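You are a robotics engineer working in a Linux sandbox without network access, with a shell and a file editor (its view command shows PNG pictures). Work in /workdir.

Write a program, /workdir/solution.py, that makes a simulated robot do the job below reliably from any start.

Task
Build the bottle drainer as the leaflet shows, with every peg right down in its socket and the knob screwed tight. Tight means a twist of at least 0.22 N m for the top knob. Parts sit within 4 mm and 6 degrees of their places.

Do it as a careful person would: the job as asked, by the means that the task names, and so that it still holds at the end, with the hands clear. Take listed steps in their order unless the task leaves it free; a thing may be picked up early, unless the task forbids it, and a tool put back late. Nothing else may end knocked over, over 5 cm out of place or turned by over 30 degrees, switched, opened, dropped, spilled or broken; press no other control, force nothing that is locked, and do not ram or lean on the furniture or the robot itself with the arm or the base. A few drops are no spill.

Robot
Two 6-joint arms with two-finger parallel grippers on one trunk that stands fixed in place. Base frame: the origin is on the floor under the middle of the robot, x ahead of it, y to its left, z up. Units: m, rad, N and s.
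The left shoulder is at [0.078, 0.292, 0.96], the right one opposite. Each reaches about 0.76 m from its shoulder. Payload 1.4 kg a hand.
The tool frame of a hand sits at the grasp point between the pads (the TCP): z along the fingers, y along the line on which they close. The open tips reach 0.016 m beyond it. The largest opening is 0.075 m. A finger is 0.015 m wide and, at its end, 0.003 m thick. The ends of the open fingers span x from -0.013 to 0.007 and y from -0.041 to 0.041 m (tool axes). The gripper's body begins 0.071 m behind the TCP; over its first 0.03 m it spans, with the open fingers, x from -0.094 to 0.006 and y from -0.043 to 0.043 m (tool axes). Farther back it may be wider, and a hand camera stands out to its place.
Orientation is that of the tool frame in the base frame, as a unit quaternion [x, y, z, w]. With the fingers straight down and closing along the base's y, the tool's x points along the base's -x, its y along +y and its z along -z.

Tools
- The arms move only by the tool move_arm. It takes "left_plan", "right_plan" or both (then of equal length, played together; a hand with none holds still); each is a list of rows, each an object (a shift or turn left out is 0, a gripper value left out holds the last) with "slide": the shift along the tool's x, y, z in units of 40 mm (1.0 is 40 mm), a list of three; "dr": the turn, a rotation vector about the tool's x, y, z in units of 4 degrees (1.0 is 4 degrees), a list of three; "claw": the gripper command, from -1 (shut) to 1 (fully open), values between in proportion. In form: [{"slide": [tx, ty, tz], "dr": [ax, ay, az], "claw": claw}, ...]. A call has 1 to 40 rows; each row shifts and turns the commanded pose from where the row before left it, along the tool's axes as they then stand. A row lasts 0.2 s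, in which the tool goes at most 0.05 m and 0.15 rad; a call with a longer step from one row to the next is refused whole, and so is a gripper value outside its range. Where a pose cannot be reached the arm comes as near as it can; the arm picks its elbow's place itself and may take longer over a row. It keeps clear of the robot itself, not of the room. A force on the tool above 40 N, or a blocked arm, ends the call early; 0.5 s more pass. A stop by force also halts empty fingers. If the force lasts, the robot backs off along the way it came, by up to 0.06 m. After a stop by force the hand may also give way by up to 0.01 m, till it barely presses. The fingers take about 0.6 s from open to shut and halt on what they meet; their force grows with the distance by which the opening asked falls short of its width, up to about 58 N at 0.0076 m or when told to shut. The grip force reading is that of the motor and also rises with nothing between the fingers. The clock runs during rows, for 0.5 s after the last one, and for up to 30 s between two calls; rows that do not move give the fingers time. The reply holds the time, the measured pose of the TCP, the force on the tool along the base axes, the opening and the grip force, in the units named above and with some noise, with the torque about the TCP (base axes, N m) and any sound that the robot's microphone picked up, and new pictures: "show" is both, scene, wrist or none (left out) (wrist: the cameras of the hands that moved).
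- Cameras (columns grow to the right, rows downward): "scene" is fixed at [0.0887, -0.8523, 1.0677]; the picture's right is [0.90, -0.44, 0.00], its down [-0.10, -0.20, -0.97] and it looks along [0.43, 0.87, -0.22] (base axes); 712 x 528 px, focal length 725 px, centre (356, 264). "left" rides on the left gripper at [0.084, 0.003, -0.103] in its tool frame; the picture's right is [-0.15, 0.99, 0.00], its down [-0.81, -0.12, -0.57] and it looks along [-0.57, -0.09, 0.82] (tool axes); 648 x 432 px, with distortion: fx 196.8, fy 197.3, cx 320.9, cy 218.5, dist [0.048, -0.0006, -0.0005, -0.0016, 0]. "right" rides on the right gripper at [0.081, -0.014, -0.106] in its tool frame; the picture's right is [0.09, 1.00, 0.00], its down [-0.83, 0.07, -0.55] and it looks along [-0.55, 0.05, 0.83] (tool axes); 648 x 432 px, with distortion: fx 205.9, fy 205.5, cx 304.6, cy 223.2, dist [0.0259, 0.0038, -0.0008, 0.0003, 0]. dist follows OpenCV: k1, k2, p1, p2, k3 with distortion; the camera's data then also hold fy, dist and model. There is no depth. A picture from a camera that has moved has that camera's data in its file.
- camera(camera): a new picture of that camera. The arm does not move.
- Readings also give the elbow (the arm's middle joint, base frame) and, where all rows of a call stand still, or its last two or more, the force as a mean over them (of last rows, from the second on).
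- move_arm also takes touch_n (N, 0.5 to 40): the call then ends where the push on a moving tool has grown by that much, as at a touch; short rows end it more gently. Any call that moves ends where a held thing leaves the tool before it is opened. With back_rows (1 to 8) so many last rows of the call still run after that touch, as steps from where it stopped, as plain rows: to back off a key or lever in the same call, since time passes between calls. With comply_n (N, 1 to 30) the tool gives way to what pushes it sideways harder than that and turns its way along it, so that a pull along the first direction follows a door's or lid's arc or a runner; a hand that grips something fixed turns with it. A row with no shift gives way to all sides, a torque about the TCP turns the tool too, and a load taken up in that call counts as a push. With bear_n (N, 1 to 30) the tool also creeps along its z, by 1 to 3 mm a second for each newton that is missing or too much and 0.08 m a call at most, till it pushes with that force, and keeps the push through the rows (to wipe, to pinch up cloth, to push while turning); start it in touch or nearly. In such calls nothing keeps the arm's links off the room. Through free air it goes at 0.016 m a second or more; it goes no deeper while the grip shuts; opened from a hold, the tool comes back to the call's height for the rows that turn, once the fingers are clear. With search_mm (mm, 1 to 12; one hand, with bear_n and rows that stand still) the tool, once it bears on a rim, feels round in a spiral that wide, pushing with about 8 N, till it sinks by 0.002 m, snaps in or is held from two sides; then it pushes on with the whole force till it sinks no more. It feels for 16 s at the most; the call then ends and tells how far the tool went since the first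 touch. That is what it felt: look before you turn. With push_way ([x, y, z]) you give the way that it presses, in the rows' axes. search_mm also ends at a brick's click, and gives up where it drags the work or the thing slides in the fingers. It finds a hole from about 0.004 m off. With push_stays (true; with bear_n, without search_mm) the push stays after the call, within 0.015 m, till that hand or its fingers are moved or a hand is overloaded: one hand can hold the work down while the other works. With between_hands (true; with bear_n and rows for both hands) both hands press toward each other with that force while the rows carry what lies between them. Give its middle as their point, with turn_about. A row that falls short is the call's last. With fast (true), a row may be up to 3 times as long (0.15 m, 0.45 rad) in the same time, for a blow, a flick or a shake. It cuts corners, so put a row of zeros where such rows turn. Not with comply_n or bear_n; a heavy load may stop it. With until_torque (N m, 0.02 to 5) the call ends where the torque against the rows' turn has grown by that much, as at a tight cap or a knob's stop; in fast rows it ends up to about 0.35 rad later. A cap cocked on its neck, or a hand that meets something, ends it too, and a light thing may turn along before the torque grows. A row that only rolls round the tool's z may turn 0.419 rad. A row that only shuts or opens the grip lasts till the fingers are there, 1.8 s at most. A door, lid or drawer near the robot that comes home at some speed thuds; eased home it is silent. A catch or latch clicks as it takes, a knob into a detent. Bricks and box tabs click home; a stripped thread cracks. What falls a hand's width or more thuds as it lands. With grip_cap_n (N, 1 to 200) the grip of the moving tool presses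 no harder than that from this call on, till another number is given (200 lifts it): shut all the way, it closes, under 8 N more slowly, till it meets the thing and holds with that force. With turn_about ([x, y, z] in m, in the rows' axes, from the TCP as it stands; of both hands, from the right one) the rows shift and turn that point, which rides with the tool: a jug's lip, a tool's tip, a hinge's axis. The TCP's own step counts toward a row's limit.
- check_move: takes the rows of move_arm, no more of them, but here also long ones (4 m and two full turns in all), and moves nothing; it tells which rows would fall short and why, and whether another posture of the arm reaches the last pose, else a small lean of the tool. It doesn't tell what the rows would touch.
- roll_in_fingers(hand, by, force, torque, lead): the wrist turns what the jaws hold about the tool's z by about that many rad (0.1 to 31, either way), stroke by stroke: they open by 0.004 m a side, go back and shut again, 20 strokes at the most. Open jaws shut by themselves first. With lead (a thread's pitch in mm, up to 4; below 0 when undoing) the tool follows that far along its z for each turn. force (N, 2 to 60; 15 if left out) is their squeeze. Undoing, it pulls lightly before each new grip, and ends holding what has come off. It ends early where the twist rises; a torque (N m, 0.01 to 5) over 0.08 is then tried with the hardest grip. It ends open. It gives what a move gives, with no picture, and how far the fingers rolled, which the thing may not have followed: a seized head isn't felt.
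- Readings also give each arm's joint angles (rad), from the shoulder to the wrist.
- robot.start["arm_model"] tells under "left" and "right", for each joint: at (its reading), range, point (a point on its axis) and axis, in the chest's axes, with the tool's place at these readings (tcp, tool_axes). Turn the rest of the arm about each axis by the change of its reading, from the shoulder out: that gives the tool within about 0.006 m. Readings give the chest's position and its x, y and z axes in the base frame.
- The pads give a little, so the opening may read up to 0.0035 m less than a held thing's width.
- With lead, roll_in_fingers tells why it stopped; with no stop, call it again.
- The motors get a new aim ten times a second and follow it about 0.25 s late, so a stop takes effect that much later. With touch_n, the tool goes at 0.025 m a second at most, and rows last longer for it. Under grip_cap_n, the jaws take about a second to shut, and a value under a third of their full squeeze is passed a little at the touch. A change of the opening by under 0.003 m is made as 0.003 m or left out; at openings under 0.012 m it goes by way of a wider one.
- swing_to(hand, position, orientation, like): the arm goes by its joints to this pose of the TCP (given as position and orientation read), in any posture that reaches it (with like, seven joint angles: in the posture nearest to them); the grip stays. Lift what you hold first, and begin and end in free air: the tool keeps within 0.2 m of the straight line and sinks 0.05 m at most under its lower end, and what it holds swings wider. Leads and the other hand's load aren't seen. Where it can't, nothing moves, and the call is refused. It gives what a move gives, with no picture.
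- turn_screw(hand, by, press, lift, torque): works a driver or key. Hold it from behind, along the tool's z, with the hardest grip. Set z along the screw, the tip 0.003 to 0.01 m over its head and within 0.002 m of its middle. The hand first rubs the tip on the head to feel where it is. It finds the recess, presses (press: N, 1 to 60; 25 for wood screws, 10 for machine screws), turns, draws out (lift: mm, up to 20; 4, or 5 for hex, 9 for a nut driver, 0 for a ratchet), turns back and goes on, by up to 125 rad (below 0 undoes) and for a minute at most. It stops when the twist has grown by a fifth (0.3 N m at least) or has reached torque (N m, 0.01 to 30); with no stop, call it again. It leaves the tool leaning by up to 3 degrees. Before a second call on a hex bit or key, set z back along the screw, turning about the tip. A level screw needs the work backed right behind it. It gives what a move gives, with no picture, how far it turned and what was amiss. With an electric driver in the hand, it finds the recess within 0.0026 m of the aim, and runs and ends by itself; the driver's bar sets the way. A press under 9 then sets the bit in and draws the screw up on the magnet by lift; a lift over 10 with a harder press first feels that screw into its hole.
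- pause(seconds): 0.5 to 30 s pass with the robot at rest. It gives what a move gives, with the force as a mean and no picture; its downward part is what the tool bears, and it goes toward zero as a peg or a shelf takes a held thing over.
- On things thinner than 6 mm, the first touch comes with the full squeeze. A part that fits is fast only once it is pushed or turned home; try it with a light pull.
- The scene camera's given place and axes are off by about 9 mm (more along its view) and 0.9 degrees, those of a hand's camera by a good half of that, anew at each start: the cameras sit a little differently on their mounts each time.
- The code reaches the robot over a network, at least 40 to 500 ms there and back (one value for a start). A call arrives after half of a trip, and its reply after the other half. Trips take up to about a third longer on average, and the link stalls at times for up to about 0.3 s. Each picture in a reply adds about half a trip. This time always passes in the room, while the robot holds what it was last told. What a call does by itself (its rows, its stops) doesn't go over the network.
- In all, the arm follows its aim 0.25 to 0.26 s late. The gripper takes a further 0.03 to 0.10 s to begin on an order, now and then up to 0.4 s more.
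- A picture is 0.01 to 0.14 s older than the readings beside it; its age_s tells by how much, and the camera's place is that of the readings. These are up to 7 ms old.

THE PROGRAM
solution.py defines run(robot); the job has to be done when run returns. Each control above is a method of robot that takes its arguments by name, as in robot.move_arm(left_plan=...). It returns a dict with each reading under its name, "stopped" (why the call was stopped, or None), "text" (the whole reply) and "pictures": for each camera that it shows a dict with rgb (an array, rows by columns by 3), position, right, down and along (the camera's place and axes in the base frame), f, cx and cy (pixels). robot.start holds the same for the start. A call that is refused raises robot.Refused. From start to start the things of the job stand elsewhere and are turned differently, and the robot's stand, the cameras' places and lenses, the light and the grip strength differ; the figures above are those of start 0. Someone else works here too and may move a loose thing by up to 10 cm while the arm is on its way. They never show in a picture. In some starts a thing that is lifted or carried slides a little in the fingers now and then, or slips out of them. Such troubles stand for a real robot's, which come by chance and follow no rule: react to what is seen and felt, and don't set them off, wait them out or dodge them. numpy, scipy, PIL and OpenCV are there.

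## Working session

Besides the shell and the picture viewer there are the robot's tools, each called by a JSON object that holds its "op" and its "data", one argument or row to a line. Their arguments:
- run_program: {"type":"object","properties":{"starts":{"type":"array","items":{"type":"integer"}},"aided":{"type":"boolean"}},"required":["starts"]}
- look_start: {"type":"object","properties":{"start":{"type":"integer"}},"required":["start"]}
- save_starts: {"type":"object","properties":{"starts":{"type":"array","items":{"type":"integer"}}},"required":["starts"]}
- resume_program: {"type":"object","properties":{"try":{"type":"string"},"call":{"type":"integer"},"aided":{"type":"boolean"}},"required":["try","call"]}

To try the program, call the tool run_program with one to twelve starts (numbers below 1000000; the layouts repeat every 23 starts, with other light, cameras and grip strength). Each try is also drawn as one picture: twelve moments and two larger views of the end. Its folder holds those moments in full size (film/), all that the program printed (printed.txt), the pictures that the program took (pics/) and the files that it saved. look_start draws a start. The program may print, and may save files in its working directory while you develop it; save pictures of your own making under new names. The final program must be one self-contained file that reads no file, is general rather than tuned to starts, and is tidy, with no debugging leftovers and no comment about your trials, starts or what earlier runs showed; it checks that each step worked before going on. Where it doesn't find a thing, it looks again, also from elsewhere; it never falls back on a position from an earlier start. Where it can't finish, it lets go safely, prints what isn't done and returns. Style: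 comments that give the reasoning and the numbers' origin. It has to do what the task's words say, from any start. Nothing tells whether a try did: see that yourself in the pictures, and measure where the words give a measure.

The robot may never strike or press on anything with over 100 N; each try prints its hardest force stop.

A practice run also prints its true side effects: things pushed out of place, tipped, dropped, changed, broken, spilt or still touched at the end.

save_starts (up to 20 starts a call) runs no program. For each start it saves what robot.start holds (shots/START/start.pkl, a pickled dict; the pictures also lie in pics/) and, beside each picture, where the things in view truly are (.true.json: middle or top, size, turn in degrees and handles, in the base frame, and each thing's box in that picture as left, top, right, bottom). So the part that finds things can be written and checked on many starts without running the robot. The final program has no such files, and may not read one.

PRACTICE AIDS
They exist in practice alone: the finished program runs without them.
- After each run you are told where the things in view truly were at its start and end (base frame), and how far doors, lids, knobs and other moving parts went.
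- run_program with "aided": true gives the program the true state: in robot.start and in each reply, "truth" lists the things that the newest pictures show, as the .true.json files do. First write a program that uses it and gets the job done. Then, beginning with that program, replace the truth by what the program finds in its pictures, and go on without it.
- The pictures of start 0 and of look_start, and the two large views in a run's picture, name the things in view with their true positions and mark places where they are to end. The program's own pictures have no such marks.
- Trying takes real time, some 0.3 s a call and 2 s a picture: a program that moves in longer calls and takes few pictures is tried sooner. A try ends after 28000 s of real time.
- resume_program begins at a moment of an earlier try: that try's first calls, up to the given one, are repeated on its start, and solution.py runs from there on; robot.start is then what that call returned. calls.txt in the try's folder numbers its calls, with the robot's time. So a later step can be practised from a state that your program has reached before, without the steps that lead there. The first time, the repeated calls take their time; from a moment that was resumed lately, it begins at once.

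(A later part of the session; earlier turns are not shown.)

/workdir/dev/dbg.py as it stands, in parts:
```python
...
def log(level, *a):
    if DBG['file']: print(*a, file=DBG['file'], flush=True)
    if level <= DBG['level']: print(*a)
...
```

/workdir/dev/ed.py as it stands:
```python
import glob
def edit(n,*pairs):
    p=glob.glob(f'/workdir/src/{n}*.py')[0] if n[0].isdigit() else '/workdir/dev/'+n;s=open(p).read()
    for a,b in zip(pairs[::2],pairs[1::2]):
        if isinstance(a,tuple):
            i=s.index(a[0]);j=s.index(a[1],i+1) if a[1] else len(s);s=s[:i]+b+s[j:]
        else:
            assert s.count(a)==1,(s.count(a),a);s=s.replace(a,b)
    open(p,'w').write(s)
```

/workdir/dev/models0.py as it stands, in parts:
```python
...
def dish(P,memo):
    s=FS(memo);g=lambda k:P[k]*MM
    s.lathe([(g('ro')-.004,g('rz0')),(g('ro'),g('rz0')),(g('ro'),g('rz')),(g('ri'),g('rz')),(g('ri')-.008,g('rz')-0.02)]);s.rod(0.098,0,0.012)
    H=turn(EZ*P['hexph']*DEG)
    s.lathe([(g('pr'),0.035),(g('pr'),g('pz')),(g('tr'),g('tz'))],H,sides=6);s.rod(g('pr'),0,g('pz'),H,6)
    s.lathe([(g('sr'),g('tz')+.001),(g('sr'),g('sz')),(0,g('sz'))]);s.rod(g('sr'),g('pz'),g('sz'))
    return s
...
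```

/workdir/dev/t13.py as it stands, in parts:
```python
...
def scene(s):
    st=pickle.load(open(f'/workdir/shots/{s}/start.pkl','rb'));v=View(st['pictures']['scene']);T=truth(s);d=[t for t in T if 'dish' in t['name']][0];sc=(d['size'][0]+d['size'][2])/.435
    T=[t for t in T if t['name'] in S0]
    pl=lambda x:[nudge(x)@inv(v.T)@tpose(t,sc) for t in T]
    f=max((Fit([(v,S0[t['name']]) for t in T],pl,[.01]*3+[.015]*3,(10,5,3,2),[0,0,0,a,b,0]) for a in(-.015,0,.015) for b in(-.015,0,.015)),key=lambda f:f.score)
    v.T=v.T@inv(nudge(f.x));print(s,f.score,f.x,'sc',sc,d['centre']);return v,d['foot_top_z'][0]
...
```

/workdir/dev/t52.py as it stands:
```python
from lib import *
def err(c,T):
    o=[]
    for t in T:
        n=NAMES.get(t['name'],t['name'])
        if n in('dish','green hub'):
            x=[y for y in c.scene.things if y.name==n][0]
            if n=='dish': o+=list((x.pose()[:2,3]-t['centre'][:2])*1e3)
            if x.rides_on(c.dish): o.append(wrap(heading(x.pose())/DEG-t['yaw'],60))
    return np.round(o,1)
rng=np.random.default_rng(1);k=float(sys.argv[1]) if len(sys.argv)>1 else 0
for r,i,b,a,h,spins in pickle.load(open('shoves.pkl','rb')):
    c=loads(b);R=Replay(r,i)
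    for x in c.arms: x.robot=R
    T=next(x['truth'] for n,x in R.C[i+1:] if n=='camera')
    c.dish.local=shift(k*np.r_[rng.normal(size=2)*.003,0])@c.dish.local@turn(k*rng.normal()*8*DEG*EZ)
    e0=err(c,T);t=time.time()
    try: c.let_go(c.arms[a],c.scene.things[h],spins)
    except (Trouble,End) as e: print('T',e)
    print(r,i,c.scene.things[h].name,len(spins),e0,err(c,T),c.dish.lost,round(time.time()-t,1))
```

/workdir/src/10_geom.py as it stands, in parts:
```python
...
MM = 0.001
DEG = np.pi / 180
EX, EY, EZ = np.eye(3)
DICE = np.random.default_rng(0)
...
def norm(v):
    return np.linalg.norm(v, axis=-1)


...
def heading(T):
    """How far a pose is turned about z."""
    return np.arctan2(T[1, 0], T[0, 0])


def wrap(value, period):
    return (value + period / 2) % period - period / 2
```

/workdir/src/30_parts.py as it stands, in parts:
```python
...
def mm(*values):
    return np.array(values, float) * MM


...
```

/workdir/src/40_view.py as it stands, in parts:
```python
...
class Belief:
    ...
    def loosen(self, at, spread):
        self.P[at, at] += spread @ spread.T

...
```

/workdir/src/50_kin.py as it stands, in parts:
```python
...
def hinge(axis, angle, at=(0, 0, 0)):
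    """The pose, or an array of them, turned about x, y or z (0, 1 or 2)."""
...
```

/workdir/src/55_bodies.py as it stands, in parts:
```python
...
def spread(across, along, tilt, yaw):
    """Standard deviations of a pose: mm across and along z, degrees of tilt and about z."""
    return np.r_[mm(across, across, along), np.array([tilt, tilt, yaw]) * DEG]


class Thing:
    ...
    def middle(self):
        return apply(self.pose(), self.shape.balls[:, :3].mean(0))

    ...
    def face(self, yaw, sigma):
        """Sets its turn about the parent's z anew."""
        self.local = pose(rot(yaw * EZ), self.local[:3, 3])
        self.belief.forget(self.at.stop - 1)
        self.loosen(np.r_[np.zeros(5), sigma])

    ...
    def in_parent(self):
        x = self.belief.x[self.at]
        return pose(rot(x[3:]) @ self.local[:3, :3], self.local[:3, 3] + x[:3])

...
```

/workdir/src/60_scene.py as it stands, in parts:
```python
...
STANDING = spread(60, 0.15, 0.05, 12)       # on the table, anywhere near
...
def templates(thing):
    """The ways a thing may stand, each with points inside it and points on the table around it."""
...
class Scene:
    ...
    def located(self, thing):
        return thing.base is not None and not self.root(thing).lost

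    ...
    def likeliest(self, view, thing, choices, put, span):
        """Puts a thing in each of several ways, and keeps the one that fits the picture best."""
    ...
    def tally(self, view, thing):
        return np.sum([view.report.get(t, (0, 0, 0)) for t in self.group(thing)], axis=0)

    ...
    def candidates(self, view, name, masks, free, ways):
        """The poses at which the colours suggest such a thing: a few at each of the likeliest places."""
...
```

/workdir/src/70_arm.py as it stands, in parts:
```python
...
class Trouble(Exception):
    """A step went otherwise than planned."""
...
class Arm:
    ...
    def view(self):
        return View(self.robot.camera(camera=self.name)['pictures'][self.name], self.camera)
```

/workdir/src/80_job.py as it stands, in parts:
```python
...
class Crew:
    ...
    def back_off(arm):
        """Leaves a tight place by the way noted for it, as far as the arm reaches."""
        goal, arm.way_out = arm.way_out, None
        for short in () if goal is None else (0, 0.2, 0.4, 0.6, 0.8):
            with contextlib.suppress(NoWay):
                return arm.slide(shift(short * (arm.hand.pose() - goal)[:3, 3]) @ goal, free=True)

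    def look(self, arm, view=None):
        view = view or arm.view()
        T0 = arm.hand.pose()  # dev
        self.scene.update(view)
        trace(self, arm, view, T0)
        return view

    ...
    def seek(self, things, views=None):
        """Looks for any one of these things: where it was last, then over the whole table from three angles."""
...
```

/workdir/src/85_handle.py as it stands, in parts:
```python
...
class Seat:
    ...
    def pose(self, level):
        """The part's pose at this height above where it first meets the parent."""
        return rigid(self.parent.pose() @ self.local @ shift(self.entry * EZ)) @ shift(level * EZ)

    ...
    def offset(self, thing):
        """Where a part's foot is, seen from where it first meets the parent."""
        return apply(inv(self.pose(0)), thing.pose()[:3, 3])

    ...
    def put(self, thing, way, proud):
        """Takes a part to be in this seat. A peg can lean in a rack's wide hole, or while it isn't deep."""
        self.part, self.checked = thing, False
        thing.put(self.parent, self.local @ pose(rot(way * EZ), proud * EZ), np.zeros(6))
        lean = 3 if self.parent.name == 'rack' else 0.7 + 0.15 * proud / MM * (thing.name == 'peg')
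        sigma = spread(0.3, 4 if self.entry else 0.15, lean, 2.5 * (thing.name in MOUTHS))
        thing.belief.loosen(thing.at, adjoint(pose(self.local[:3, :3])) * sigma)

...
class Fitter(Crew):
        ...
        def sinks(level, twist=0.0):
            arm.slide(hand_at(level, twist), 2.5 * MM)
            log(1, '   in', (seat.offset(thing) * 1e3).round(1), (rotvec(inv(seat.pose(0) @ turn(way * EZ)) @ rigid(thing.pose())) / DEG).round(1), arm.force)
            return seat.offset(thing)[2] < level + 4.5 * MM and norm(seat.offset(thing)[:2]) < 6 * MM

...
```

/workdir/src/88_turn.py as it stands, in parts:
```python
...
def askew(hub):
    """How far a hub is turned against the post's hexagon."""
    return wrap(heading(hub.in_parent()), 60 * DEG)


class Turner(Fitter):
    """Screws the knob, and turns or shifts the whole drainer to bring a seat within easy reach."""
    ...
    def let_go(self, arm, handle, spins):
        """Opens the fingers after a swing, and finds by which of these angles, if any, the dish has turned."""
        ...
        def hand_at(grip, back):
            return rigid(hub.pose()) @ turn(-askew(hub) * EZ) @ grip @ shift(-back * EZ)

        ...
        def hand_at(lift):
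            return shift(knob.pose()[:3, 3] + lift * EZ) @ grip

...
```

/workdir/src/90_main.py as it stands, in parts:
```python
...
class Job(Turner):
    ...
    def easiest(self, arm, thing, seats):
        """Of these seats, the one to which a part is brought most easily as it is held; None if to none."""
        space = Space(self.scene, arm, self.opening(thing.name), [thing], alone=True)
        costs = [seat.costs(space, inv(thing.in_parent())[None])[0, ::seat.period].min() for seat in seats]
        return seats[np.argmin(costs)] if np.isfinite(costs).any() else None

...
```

```bash
cd /workdir/dev; export OMP_NUM_THREADS=1; cat > e42.py <<'E'
from ed import edit
edit('88', ('''def askew(hub):''', '''class Turner(Fitter):'''), '',
('''        view, yaw = arm.view(), heading(self.dish.in_parent())''', '''        self.look(arm, view)
        log(1, '   turned\''''), '''        view = arm.view()
        yaw = heading(self.dish.in_parent())  # dev
        self.scene.disturb(handle, 6)
        if len(spins):
            self.scene.find_spin(view, spins)
''',
('''        # Only the round knob can have slipped''', '''        self.back_off(arm)

    def room'''), '''        self.let_go(arm, handle, np.arange(0, DEG - spin, 10 * DEG))    # it may have slipped by any part of the way
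''')
edit('60', '''class Scene:
''', '''def askew(hub):
    """How far a hub is turned against the post's hexagon."""
    return wrap(heading(hub.in_parent()), 60 * DEG)


class Scene:
''',
'''    def find_tip(self, view, peg):''', '''    def find_spin(self, view, spins):
        """Finds by about which of these angles the dish has turned."""
        yaw = heading(self.dish.in_parent())
        return self.likeliest(view, self.dish, spins, lambda spin: self.dish.face(yaw + spin, 5 * DEG), 15)

    def find_tip(self, view, peg):''',
'''    def disturb(self''', '''    def hubs_on(self, thing):
        return [hub for hub in (self.red, self.green) if hub.parent is thing]

    def disturb(self''',
('''        for hub, turned in ((self.green, 2)''', '''    def tally('''), '''        for hub, turned in zip(self.hubs_on(root), (4, 2)):
            hub.loosen(spread(0.2, 0, 0.2, turned))

''',
'''        for colour, T in self.candidates(view, thing.name, masks, free, templates(thing)):
            thing.put(self.table, T, STANDING)
''', '''        guesses = list(self.candidates(view, thing.name, masks, free, templates(thing)))
        if self.hubs_on(thing):     # they hide much of its colour, and it may only have turned
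            guesses += [(0.6, T) for T in thing.in_parent() @ hinge(2, np.arange(-24, 25, 12) * DEG)]
        for colour, T in guesses:
            thing.put(self.table, T, STANDING)
            for hub in self.hubs_on(thing):
                hub.face(heading(hub.in_parent()) - askew(hub), 3 * DEG)
''',
'''            thing.lost = False
            view.report''', '''            if self.hubs_on(thing):     # only the pegs tell one sixth of a turn from the next
                fit = self.find_spin(view, np.arange(0, 360, 60) * DEG)
            thing.lost = False
            view.report''',
'''spread(3, 3, 4, 4), middle - floor * EZ)''', '''doubt, middle - floor * EZ)''',
'''        thing.put(self.table, pose(R, middle - axis''', '''        doubt = spread(3, 3, 4, 4) * max(1, (middle[2] - floor) / 0.025)    # more where no ground fixes its height
        thing.put(self.table, pose(R, middle - axis''')
edit('85', '''        arm.way_out = hand_at(30 * MM)
''', '''        if seat.entry and not self.scene.located(seat.parent) or norm(seat.offset(thing) - 30 * MM * EZ) > 20 * MM:
            raise Trouble(f'the {seat.parent.name} is not where it was')
        arm.way_out = hand_at(30 * MM)
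''',
'''        if seat.entry > 10 * MM and not [sinks(level) for level in mm(-2.5, -4, -5.5, -8)][-1]:
            self.scene.disturb(seat.parent, 1)
            raise Trouble(f'the {thing.name} did not go in')
''', '''        if seat.entry > 10 * MM:
            self.scene.disturb(seat.parent, 1)
            if not [sinks(level) for level in mm(-2.5, -4, -5.5, -8)][-1]:
                raise Trouble(f'the {thing.name} did not go in')
''')
edit('90', '''            self.tries += 1
            seat = self.easiest(arm, thing, free)''', '''            self.tries += 1
            self.seek([self.dish])
            seat = self.easiest(arm, thing, free)''')
edit('80', '''        last = [] if place is None else [(*place[:2], *how) for how in ((25, 0), (25, 45), (25, -45), (0, 0))]''',
'''        angles = np.array([(25, 0), (25, 45), (25, -45), (0, 0)]) + DICE.uniform(-1, 1, 2) * [10, 25]   # new each time
        last = [] if place is None else [(*place[:2], *how) for how in angles]''')
E
python e42.py; python t52.py > a.txt & python t52.py 1.5 > b.txt; wait; paste <(cut -d' ' -f1-3 a.txt) <(sed 's/.*\] \[/[/; s/  */ /g' a.txt) <(cut -d' ' -f5- b.txt| sed 's/  */ /g'); cat ../runs/03[2-7]*/dbg.txt | grep "at 30" | tr -d '[]' | awk '{d=sqrt($3^2+$4^2+($5-30)^2); if (d>10) print d}' | sort -n | tr '\n' ' '
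```

```text
037_104 36 dish	[-0.2 1.6 -0.8] False 0.2	[-0.4 8.8 3.6] [-0.2 1.6 -0.7] False 0.2
037_104 198 dish	[-0.4 -0.7 0.3 0.6] False 1.7	[ 6. -2.8 -15. -14.1] [-0.4 -0.8 0.1 0.4] False 0.5
037_109 208 dish	[-0.3 -2.4 -0.5 0.3] False 0.3	[-5.2 1.2 3.8 5.5] [-0.3 -2.4 -0.3 0.3] False 0.3
037_109 632 knob	[-0.4 0.2 -1.1 0.4] False 2.2	[-0.8 0.5 1.4 3.9] [-0.4 0.1 -1.7 0.4] False 2.1
037_113 149 dish	[-2.8 -1.6 -1.1 -0.4] False 0.2	[-6.6 -0.7 -7. -5.8] [-2.8 -1.7 -1.2 -0.4] False 0.2
037_113 194 dish	[-2.7 -2.1 -1.2 -0.6] False 0.2	[-1. -0.2 -4.4 -1.8] [-2.7 -2.1 -1.3 -0.6] False 0.2
037_113 239 dish	[-3.2 -3.1 -1.1 -0.1] False 0.3	[-7.6 -3.2 -0.2 2. ] [-3.3 -3.1 -1.1 -0.1] False 0.2
037_113 329 red	[-3.2 -1.9 -0.2 -0.4] False 0.5	1 [-4.4 6.3 11.6 11.3] [-3.1 -1.7 1.2 -0.4] False 0.5
037_113 662 knob	[-3. -2.8 -0.3 -0.2] False 1.9	[-14.9 -12.9 -2.6 -2.8] [-3.3 -2.9 0.4 0. ] False 2.3
037_113 709 knob	[-3.1 -2.5 0.3 -0. ] False 1.8	[-5.1 -3.9 2.1 1.4] [-3.2 -2.5 1. -0. ] False 1.9
037_115 187 dish	[-0. -0.9 -0.8 -0.2] False 0.3	[ 9.1 -3.1 -3.8 -3.4] [-0. -1. -0.9 -0.2] False 0.3
037_115 691 knob	[ 1.2 1.5 -1. 0.1] False 2.1	[10.3 2.7 2.7 5.2] [1.2 1.6 0.6 0.1] False 2.1
037_115 740 knob	[1.7 1.1 1.1 0.1] False 1.6	[-0.4 -6.1 -0.4 0.5] [1.7 1.1 1.6 0.1] False 1.7
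037_117 225 dish	[ 1.1 -1. -1.5 -0.6] False 0.3	[ 4.7 -11.8 -17.8 -17.8] [ 10. -0.2 -6.7 -12.3] False 0.9
037_117 318 red	[-0.7 0.8 -0.5 0.3] False 0.4	1 [-1.1 -0.9 -2.1 -1.5] [-0.6 0.7 -0.6 0.3] False 0.4
037_117 656 knob	[ 0.6 1.4 0.9 -0.5] False 1.7	[ 2.5 3.4 -10.7 -10.4] [ 0.7 1.4 -0.6 -0.5] False 1.7
037_117 713 knob	[-0.2 0.5 1.1 0.3] False 1.9	[3.4 6.5 3.4 2.4] [-0.2 0.5 2.1 0.3] False 1.8
037_12 36 dish	[-0.6 1.2 -0.7] False 0.2	[-5.3 6.9 -6.9] [-0.6 1.1 -0.8] False 0.2
037_12 198 dish	[-1.1 1.7 -0.8 -0.2] False 2.0	[12.7 -9.6 5.1 5.8] [-1.1 1.9 -0.7 -0.1] False 2.0
037_12 333 red	[-1.3 2.3 0.3 -0.3] False 0.3	1 [-3.2 -0.9 -3.6 -4.4] [-1.3 2.2 -0.2 -0.3] False 0.3
037_12 701 knob	[ 0.2 0.1 -1.6 -0.5] False 1.9	[ 1.1 -1.2 -15.5 -14.8] [ 0.2 0.1 -2. -0.5] False 1.8
037_12 720 knob	[-0.3 -0.1 -2.4 0.7] False 1.8	[-5.4 -1.6 -9.8 -7.5] [-0.3 -0. 1.3 0.7] False 1.8
037_120 185 dish	[ 0.4 -0.2 0.4 -0.3] False 0.2	[ 2.4 6.2 -19.8 -20. ] [ 0.4 -0.2 -0.1 -15.7] False 0.3
037_120 262 dish	[ 0.6 -1. 0. -0.6] False 0.2	[ 1.4 4.4 -3.4 -3.5] [ 0.6 -1. -0. -0.6] False 0.2
037_120 619 knob	[ 1.5 -0.5 2.1 -0.7] False 2.2	[-4. 3.4 0.8 -0.1] [ 1.5 -0.5 0.7 -0.7] False 2.3
037_120 672 knob	[ 1.8 -0.1 2. -0.1] False 2.3	[ 4.6 -1.1 -19.8 -20.2] [ 1.8 -0.1 0.1 -0.1] False 2.4
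037_41 37 dish	[-1.8 2.6 0.4] False 0.3	[-1.3 0.6 9.4] [-1.8 2.7 0.4] False 0.3
037_41 226 dish	[-1.5 1.2 -0.8 -0. ] False 0.4	[ -1.1 -6.6 -14.6 -11.1] [-1.6 1. -1.4 -0. ] False 0.4
037_41 654 knob	[ 1.2 -0.4 -0.8 -0. ] False 2.3	[ 3.7 2.7 -11.8 -8.8] [ 1.2 -0.4 -2.7 -0. ] False 2.3
037_47 231 dish	[ 0.5 -0. -0.1 0. ] False 1.9	[ 8.6 -5.4 -17.8 -16.7] [ 0.7 -0.3 -0.3 0.4] False 0.7
037_55 215 dish	[-0. -1.5 -0. -0.1] False 0.3	[ 3.1 -0.4 -1.3 0.5] [ 0. -1.5 -0.1 -0.1] False 0.3
037_55 310 red	[ 0.8 -2.7 0.4 0.5] False 0.4	1 [ -1.9 4.6 -27.6 -27.5] [ 0.3 -2.5 -19.2 -16.7] True 1.5
037_55 626 knob	[ 1.5 -0.9 5.4 0.3] False 2.0	[ -0.4 1.1 -15.7 -18.4] [ 1.5 -0.9 3.4 0.3] False 2.1
037_67 151 dish	[-3. 0.3 0.5 0.2] False 0.2	[-1.3 -1.3 10.3 11.6] [-2.6 0.3 0.7 1.3] False 0.3
037_67 198 dish	[-2.9 -1.7 -1.3 0.3] False 0.2	[-4.9 2.5 15.1 17.6] [-3.2 -1.1 1.8 8.1] False 0.4
037_67 245 dish	[-2.5 -2.4 -1.5 0.3] False 0.2	[ -1.8 -5.2 -18.3 -14.3] [-2.6 -2.7 -2.2 0.3] False 0.2
037_67 343 red	[-4.8 -3. -0.3 0.4] False 0.3	1 [ 2.8 -3. -8.4 -7.6] [-4.8 -3. -1.3 0.4] False 0.3
037_67 672 knob	[-3.3 -4.8 -0.4 -1. ] False 1.2	[-3.2 -6.1 9.8 9.2] [-2.3 -5.4 -0.1 -1.1] False 1.3
037_67 716 knob	[-3.2 -3.1 -1.7 1.3] False 1.2	[-3.6 -4.9 -7. -1.5] [-3.5 -3.1 -5.2 -0.5] False 1.2
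037_67 733 knob	[-3.8 -1.4 -1.8 1.7] False 1.2	[-1.8 -9.6 5.3 8.7] [-4.9 -1.5 -3.2 0.3] False 1.3
037_71 223 dish	[ 4.4 -1.1 -1.2 -1.7] False 0.5	[ 13.4 -13.2 27.1 25. ] [19.5 -4.3 28. 18.5] True 1.2
037_71 646 knob	[ 1.1 -1.8 -0.9 -0.6] False 1.6	[ 5.6 6.3 -15.7 -16.1] [ 1.1 -1.7 0.7 -0.6] False 1.5
11.6765 11.9285 12.4117 15.03 41.5045 
```

```bash
cd /workdir; ls; wc -l src/*.py; cat src/88_turn.py
```

```text
dev
old
pics
runs
shots
solution.py
src
start0
   118 src/10_geom.py
   136 src/20_shape.py
   151 src/30_parts.py
   218 src/40_view.py
   146 src/50_kin.py
   253 src/55_bodies.py
   347 src/60_scene.py
   169 src/70_arm.py
   117 src/75_space.py
   145 src/80_job.py
   357 src/85_handle.py
   215 src/88_turn.py
   262 src/90_main.py
  2634 total
# ---------------------------------------------------------------- turning the knob and the dish
# The hand can't point straight down at the post's height, so it can't turn the knob by its wrist
# alone: the whole hand swings round the post instead.

STROKE = 120 * DEG      # about the most that an arm can swing round the post
STILL = np.zeros(3)
TIGHT = 0.22            # N m, as the task asks
FEIGNED = 0.14          # N m: the most that the joints' friction adds to the reading of the twist
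SWAY = 20 * MM          # how far the dish is slid to and fro while it is turned
NEAREST = 0.46          # with its middle no nearer than this x, the dish is clear of the table's edge


class Turner(Fitter):
    """Screws the knob, and turns or shifts the whole drainer to bring a seat within easy reach."""

    def arc(self, T, spin, move=STILL, steps=None):
        """The poses of something that goes round the post by spin while the post shifts by move."""
        k = np.linspace(0, 1, steps or 2 + int(abs(spin) / 0.11 + norm(move) / 0.005))
        foot = shift(self.dish.pose()[:3, 3])
        about = foot @ hinge(2, k * spin) @ inv(foot)
        about[:, :3, 3] += k[:, None] * move
        return about @ T[..., None, :, :]

    def plan_swing(self, handle, spin, move=STILL):
        """The arm and the grip on the handle that suit a swing best, and the share of it that they manage."""
        grips, plans = self.grips(handle)[0], []
        for arm in self.arms:
            taking = self.taking(arm, handle) + 0.3 * self.parked(arm)
            space = Space(self.scene, arm, self.opening(handle.name), self.scene.group(self.dish), alone=True)
            for share in (1, 0.75, 0.5, 0.3):
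                poses = self.arc(rigid(handle.pose()) @ grips, share * spin, share * move, 5)
                cost = taking + space.cost(np.concatenate([LIFTS[-1] @ poses[:, :, -1:], poses], axis=2))
                plans.append((cost.min() - 4 * np.log(share), arm, grips.reshape(-1, 4, 4)[cost.argmin()], share))
        cost, arm, grip, share = min(plans, key=lambda plan: plan[0])
        log(1, '   swing plan', handle.name, round(spin / DEG), move, arm.name, round(cost, 1), share, round(np.arccos(-grip[2, 2]) / DEG))
        if np.isinf(cost):
            raise Trouble(f"no hand can swing the {handle.name}")
        return arm, grip, share

    def let_go(self, arm, handle, spins):
        """Opens the fingers after a swing, and finds by which of these angles, if any, the dish has turned."""
        arm.jaws(self.opening(handle.name))
        view = arm.view()
        yaw = heading(self.dish.in_parent())  # dev
        self.scene.disturb(handle, 6)
        if len(spins):
            self.scene.find_spin(view, spins)
        self.look(arm, view)
        log(1, '   turned', round(wrap(heading(self.dish.in_parent()) - yaw, 2 * np.pi) / DEG), self.dish.pose()[:2, 3])
        compare(self)

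    def swing(self, arm, spin, wrenches):
        """Swings a hand that grips the knob round the post."""
        try:
            arm.follow(self.arc(arm.hand.pose(), spin)[1:], wrenches=wrenches)
        finally:
            arm.way_out = LIFTS[-1] @ arm.hand.pose()
        log(1, '   swung', arm.force, arm.torque, arm.hand.gap)

    def dragged(self, arm, start):
        """How far a hand that grips the drainer has shifted the post since it had this pose."""
        post = np.r_[self.dish.pose()[:2, 3], start[2, 3]]
        return (apply(arm.hand.pose() @ inv(start), post) - post) * [1, 1, 0]

    def pinch(self, hub):
        """Turns a hub straight, by shutting the fingers on the place where one of its pegs or sockets belongs."""
        def hand_at(grip, back):
            return rigid(hub.pose()) @ turn(-askew(hub) * EZ) @ grip @ shift(-back * EZ)

        # The fingers' ends take a peg near its top, or a socket by its rim, and start clear of either.
        height, opening = (mm(71, 45) if len(self.scene.group(hub)) > 1 else mm(-3, 37)) * self.table.scale
        grips = np.concatenate([rigid(zoom(self.table.scale) @ T) @ shift(height * EZ)
                                @ slant(np.pi, np.arange(0, 60, 10) * DEG) for T in MOUTHS[hub.name]])
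        poses = np.stack([hand_at(grips, back) for back in mm(10, 25, 40)], axis=1)
        costs = np.array([Space(self.scene, arm, opening, alone=True).cost(poses, -MM) for arm in self.arms])
        k, best = np.unravel_index(costs.argmin(), costs.shape)
        log(1, '   pinch', k, best, costs.round(1).reshape(2, 6, -1).min(-1).tolist())
        if np.isinf(costs.min()):
            raise NoWay(f'no hand can turn the {hub.name}')
        arm, grip = self.arms[k], grips[best]
        self.park(self.other(arm))
        self.go(arm, arm.hand.solve(hand_at(grip, 40 * MM)), opening)
        arm.way_out = arm.hand.pose()
        for back in mm(24, 15, 10):
            self.confirm(arm, hub, functools.partial(hand_at, grip))
            arm.slide(hand_at(grip, back), 2.5 * MM, free=True)
            log(1, '   at pinch', ((inv(hand_at(grip, back)) @ arm.hand.pose())[:3, 3] * 1e3).round(1))
        arm.jaws(0)
        log(1, '   shut', arm.hand.gap)
        arm.jaws(opening)
        self.scene.disturb(hub, 1)
        self.back_off(arm)
        self.look(arm)

    def centre(self, hub):
        """Brings a hub to the middle of its play on the hexagon: 7 degrees either way, where 6 are allowed."""
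        self.seek([self.dish])
        for allowed in (2.5, 2.5, 3, 4):    # the pictures tell it to about a degree
            log(1, '   askew', hub.name, round(askew(hub) / DEG, 1))
            compare(self)
            if abs(askew(hub)) < allowed * DEG:
                return
            with contextlib.suppress(NoWay):
                self.pinch(hub)
        print(f'The {hub.name} stays turned by about {askew(hub) / DEG:.0f} degrees.')

    def start_knob(self, arm, knob, seat):
        """Presses the knob on the stud and turns it; then tries with a light pull whether it has caught."""
        arm.slide(seat.hand(knob, -MM), MM, wrenches=seat.push(3))
        log(1, '   on stud', (seat.offset(knob) * 1e3).round(1), arm.force)
        self.swing(arm, -seat.sweep * 15 * DEG, seat.push(4))
        level = seat.offset(knob)[2]
        arm.slide(shift(8 * MM * EZ) @ arm.hand.pose(), 2 * MM, wrenches=seat.push(-4))     # well above the friction
        log(1, '   pulled', round((seat.offset(knob)[2] - level) * 1e3, 1), arm.force)
        if seat.offset(knob)[2] > level + 4 * MM:
            raise Trouble('the knob has not caught the thread')

    def tighten(self, seat):
        """Screws the knob down stroke by stroke, till it is so tight that the dish turns along."""
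        def hand_at(lift):
            return shift(knob.pose()[:3, 3] + lift * EZ) @ grip

        knob, red = seat.part, self.scene.red
        for hub in (self.scene.green, red):
            self.centre(hub)
        allowed = max(2 * DEG, abs(askew(red))) + 1.5 * DEG
        arm, grip, share = self.plan_swing(knob, -STROKE)
        spin, twists = -share * STROKE, [0]
        self.grasp(arm, knob, grip)
        # Each stroke begins on the same side, however the dish turns.
        grip = pose(rigid(knob.pose())[:3, :3]) @ grip
        while True:
            start = arm.hand.pose()
            self.swing(arm, spin, seat.push(2))
            twists.append(arm.torque[2])
            firm = twists[-1] > TIGHT
            knob.loosen(spread(0.1, 1, 0, 0))
            if firm:
                self.dish.local = shift(self.dragged(arm, start)) @ self.dish.local
            self.let_go(arm, knob, np.linspace(0, spin, 13 * firm))
            log(1, '   knob', len(twists) - 1, round(seat.proud * 1e3, 1), twists[-1])
            # The nearer the readings are to the mark, the more strokes in a row have to pass it.
            if any(min(twists[-n:]) > TIGHT + (3 - n) * FEIGNED for n in (1, 2, 3)):
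                break
            if max(twists) < TIGHT and abs(askew(red)) > allowed:
                raise Trouble('the red hub has turned under the knob')
            # The thread takes it down by 1.25 mm a turn, through the 8 mm of the stud.
            if len(twists) * -spin > 10 * 2 * np.pi:
                raise Trouble('the knob does not get tight')
            arm.follow(self.arc(hand_at(0), spin)[-2::-1], free=True)
            arm.way_out = LIFTS[-1] @ arm.hand.pose()
            self.close_in(arm, knob, hand_at)
        self.back_off(arm)
        if seat.proud > 3.5 * MM:
            raise Trouble('the knob is stuck above the red hub')

    def shove(self, handle, spin, move):
        """Turns the drainer clockwise, which keeps the knob tight, and shifts it.

        The heavy dish takes 0.75 N m to turn, and at 0.5 N m the post's hexagon pries the fingers
        open. While it slides it turns much more easily, so it is walked round, to and fro.
        """
        arm, grip, share = self.plan_swing(handle, spin, move)
        spin, move = share * spin, share * move
        sway = max(SWAY * Shape.ring(12), key=lambda m: self.room(m + move / 2) - 0.1 * m[0]) * (spin != 0)
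        self.grasp(arm, handle, grip)
        stations = list(self.arc(arm.hand.pose(), spin, move, 2 + int(abs(spin) / (11 * DEG) + norm(move) / 0.02))[1:])
        lift, drag, gap = 0 if handle.name in MOUTHS else 7, 9, arm.hand.gap
        for step in range(2 * len(stations) + 4):
            start, target = arm.hand.pose(), shift(sway * (step % 2 == 0)) @ stations[0]
            way = unit((target - start)[:3, 3] * [1, 1, 0])
            arm.slide(target, 5 * MM, wrenches=wrench(drag * way + lift * EZ, target[:3, 3], 0.4 * np.sign(spin) * EZ))
            turned = turn(rotvec(arm.hand.pose() @ inv(start)) * EZ)
            self.dish.local = shift(self.dragged(arm, start)) @ self.dish.local @ turned
            arm.way_out = LIFTS[-1] @ arm.hand.pose()
            # The arm gives by 3 mm for each newton of friction that wasn't allowed for.
            short = (target - arm.hand.pose())[:3, 3] @ way
            drag = np.clip(drag + 0.6 * short / (3 * MM), 3, 20)
            log(1, '   walk', len(stations), round(short * 1e3, 1), round(drag, 1), ((arm.hand.pose() - target)[:3, 3] * 1e3).round(1), arm.force, arm.torque[2], round((arm.hand.gap - gap) * 1e3, 1))
            if arm.hand.gap < gap + 0.9 * MM and short < 6 * MM:
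                if len(stations) == 1 and (step % 2 or not spin):
                    break
                stations = stations[1:] or stations
        self.let_go(arm, handle, np.arange(0, DEG - spin, 10 * DEG))    # it may have slipped by any part of the way
        self.back_off(arm)

    def room(self, move):
        """The gap, up to 12 mm, that the dish would have to the things around it after a shift."""
        solids = merge(t.shape.placed(t.pose()) for t in self.scene.known() if not t.rides_on(self.dish))
        rim = np.c_[RIM * Shape.ring(48) + 0.022 * EZ, np.full(48, 3 * MM)]
        return gaps(carry(shift(move) @ self.dish.pose(), rim), solids, 12 * MM).min()

    def free_moves(self):
        """The shifts of the dish, toward the robot or aside, for which there is room."""
        x, least = self.dish.pose()[0, 3], min(8 * MM, self.room(STILL))
        for way in Shape.ring(16)[4:13]:
            for move in way * np.arange(0.02, 0.15, 0.02)[:, None]:
                if x + move[0] < min(NEAREST, x - MM) or self.room(move) < least:
                    break
                yield move

    def better_place(self, things, seats, cost):
        """A turn (for pegs) or shift of the drainer after which the next part is much easier to fit, or None."""
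        if things[0].name == 'peg':
            changes = [(-spin, STILL) for spin in np.arange(30, 360, 30) * DEG]
        else:
            changes = [(0.0, move) for move in self.free_moves()]
        here, merit = self.dish.local, []
        for spin, move in changes:
            self.dish.local = shift(move) @ here @ turn(spin * EZ)
            costs = np.array([option.cost for option in self.options(things, seats)])
            merit.append(np.exp(-costs - 0.2 * abs(spin) - 12 * norm(move)).sum() * (costs.min() < cost - 1))
        self.dish.local = here
        log(1, '   better place', np.round(merit, 2))
        return changes[np.argmax(merit)] if any(merit) else None
```

```bash
cd /workdir; cat src/80_job.py; cat dev/t52.py
```

```text
# ---------------------------------------------------------------- looking about

class Crew:
    """Both arms and what their cameras have shown."""

    # Views that together cover an arm's half of the table: x, y, the hand's pitch and its turn aside.
    SURVEY = (0.42, 0.42, 10, 0), (0.62, 0.46, 20, -30), (0.68, 0.2, 50, 25), (0.6, 0.04, 20, 0), (0.42, 0.12, 15, -25)

    def __init__(self, robot):
        self.scene = Scene()
        self.table, self.dish = self.scene.table, self.scene.dish
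        self.arms = [Arm(robot, self.scene.belief, name, side) for name, side in (('left', -1), ('right', 1))]
        self.scene.cameras = [arm.camera for arm in self.arms]

    def other(self, arm):
        return self.arms[arm is self.arms[0]]

    def nearest(self, point):
        return sorted(self.arms, key=lambda arm: norm(point - shoulder(arm.side)))

    @staticmethod
    def rest(arm):
        """The posture in which an arm waits: drawn in, high, and turned away from the work."""
        return arm.hand.solve(shift((0.27, -0.47 * arm.side, 1.03)) @ slant(-0.7 * arm.side, 25 * DEG))

    def parked(self, arm):
        return norm((self.rest(arm) - arm.hand.q) * LEVER) < 0.04

    def park(self, arm):
        if not self.parked(arm):
            arm.play(Space(self.scene, arm).route(self.rest(arm)), free=True)

    def go(self, arm, q, opening=None):
        space = Space(self.scene, arm, None if opening is None else max(opening, arm.opening))
        arm.play(space.route(q), opening=opening, free=True)

    @staticmethod
    def back_off(arm):
        """Leaves a tight place by the way noted for it, as far as the arm reaches."""
        goal, arm.way_out = arm.way_out, None
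        for short in () if goal is None else (0, 0.2, 0.4, 0.6, 0.8):
            with contextlib.suppress(NoWay):
                return arm.slide(shift(short * (arm.hand.pose() - goal)[:3, 3]) @ goal, free=True)

    def look(self, arm, view=None):
        view = view or arm.view()
        T0 = arm.hand.pose()  # dev
        self.scene.update(view)
        trace(self, arm, view, T0)
        return view

    def look_at(self, arm, point, distance, pitch, aside=0.0):
        """Takes a picture of a point, with the other arm out of the way, and learns from it."""
        self.park(self.other(arm))
        self.go(arm, Space(self.scene, arm).viewpoint(arm.camera, np.array(point), distance, pitch, aside))
        return self.look(arm)

    def wake(self):
        """Lifts both hands above the post's height."""
        for arm in self.arms:
            arm.relax()
            x, y, z = arm.hand.pose()[:3, 3]
            bearing = arm.side * arm.hand.q[0]
            up = arm.hand.solve(shift((x, y, max(z, 1.02))) @ slant(bearing, np.arange(10, 70, 10) * DEG))
            arm.play(np.linspace(arm.hand.q, up[np.argmax(arm.hand.leeway(up) > 0.1)], 7), opening=OPEN)

    def survey(self):
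        """Looks over the whole table from above. This also measures the errors of arms and cameras."""
        taken = []
        for arm in self.arms:
            self.park(self.other(arm))
            for x, y, pitch, aside in self.SURVEY:
                point, space = np.array([x, -arm.side * y, self.table.height]), Space(self.scene, arm)
                self.go(arm, space.viewpoint(arm.camera, point, 0.36, pitch * DEG, arm.side * aside * DEG))
                taken.append((arm.view(), [(a.hand.motors, a.hand.drive) for a in self.arms]))
        self.study(taken)

    def study(self, taken):
        """Finds the things in the survey's pictures.

        A picture that is fitted from a poor guess can mislead the next ones. So they are gone through
        in several orders, each time twice, and the result that agrees best with all of them is kept.
        """
        def go_through(pictures):
            for view, postures in pictures:
                for arm, posture in zip(self.arms, postures):
                    arm.hand.moved(*posture)
                scene.update(view)
            return sum(hits - 0.35 * seen for view, _ in pictures for hits, seen, _ in view.report.values())

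        scene, results = self.scene, []
        for camera in scene.cameras:
            camera.calibrate([view for view, _ in taken if view.camera is camera])
        blank, prior = scene.save(), scene.belief.P.copy()
        for first in (2, 4, 7, 9):
            scene.restore(blank)
            for _ in range(2):
                scene.belief.P = prior.copy()
                for thing in scene.standing():
                    thing.parent = None
                go_through(taken[first:] + taken[:first])
            results.append((go_through(taken), scene.save()))
        log(1, '   study', [round(t[0]) for t in results])
        DBG['results'] = results  # dev
        scene.restore(max(results, key=lambda result: result[0])[1])

    def seek(self, things, views=None):
        """Looks for any one of these things: where it was last, then over the whole table from three angles."""
        def found():
            return any(scene.located(t) for t in things)

        scene, thing, ratings = self.scene, things[0], []
        if found():
            return
        if thing.name in RODS and thing.parent is self.table:
            thing.fall()
        place = thing.pose()[:3, 3] if thing.base else thing.fell_at
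        angles = np.array([(25, 0), (25, 45), (25, -45), (0, 0)]) + DICE.uniform(-1, 1, 2) * [10, 25]   # new each time
        last = [] if place is None else [(*place[:2], *how) for how in angles]
        table = [(x, side * y, pitch + raised, turned - side * aside)
                 for raised, turned in ((0, 0), (15, 45), (15, -45))
                 for side in (1, -1) for x, y, pitch, aside in self.SURVEY]
        for x, y, pitch, aside in (last + table)[:views]:
            point = np.array([x, y, self.table.height])
            with contextlib.suppress(NoWay):
                view = self.look_at(self.nearest(point)[0], point, 0.33, pitch * DEG, aside * DEG)
                if thing.name in RODS and not thing.parent:
                    ratings.append(scene.ridges(view))
                    if len(ratings) > 2:
                        scene.find_fallen(view, thing, ratings[-5:], point)
            if found():
                return
        raise Trouble(f"the {thing.name} can't be found")

    def find_key(self):
        """Finds which way the post's hexagon faces, from its edges in a close view."""
        for thing in [self.dish, *self.scene.racks]:
            self.seek([thing])
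        self.scene.surveyed = True
        point = apply(self.dish.pose(), 0.13 * EZ)
        view = self.look_at(self.nearest(point)[0], point, 0.14, 45 * DEG)
        if not self.scene.shows(view, self.dish):
            raise Trouble('the dish is not where it was')
        self.dish.shape = KEYED_DISH
        self.scene.likeliest(view, self.dish, np.arange(0, 60, 10) * DEG, lambda yaw: self.dish.face(yaw, 10 * DEG), 0)
from lib import *
def err(c,T):
    o=[]
    for t in T:
        n=NAMES.get(t['name'],t['name'])
        if n in('dish','green hub'):
            x=[y for y in c.scene.things if y.name==n][0]
            if n=='dish': o+=list((x.pose()[:2,3]-t['centre'][:2])*1e3)
            if x.rides_on(c.dish): o.append(wrap(heading(x.pose())/DEG-t['yaw'],60))
    return np.round(o,1)
rng=np.random.default_rng(1);k=float(sys.argv[1]) if len(sys.argv)>1 else 0
for r,i,b,a,h,spins in pickle.load(open('shoves.pkl','rb')):
    c=loads(b);R=Replay(r,i)
    for x in c.arms: x.robot=R
    T=next(x['truth'] for n,x in R.C[i+1:] if n=='camera')
    c.dish.local=shift(k*np.r_[rng.normal(size=2)*.003,0])@c.dish.local@turn(k*rng.normal()*8*DEG*EZ)
    e0=err(c,T);t=time.time()
    try: c.let_go(c.arms[a],c.scene.things[h],spins)
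    except (Trouble,End) as e: print('T',e)
    print(r,i,c.scene.things[h].name,len(spins),e0,err(c,T),c.dish.lost,round(time.time()-t,1))
```

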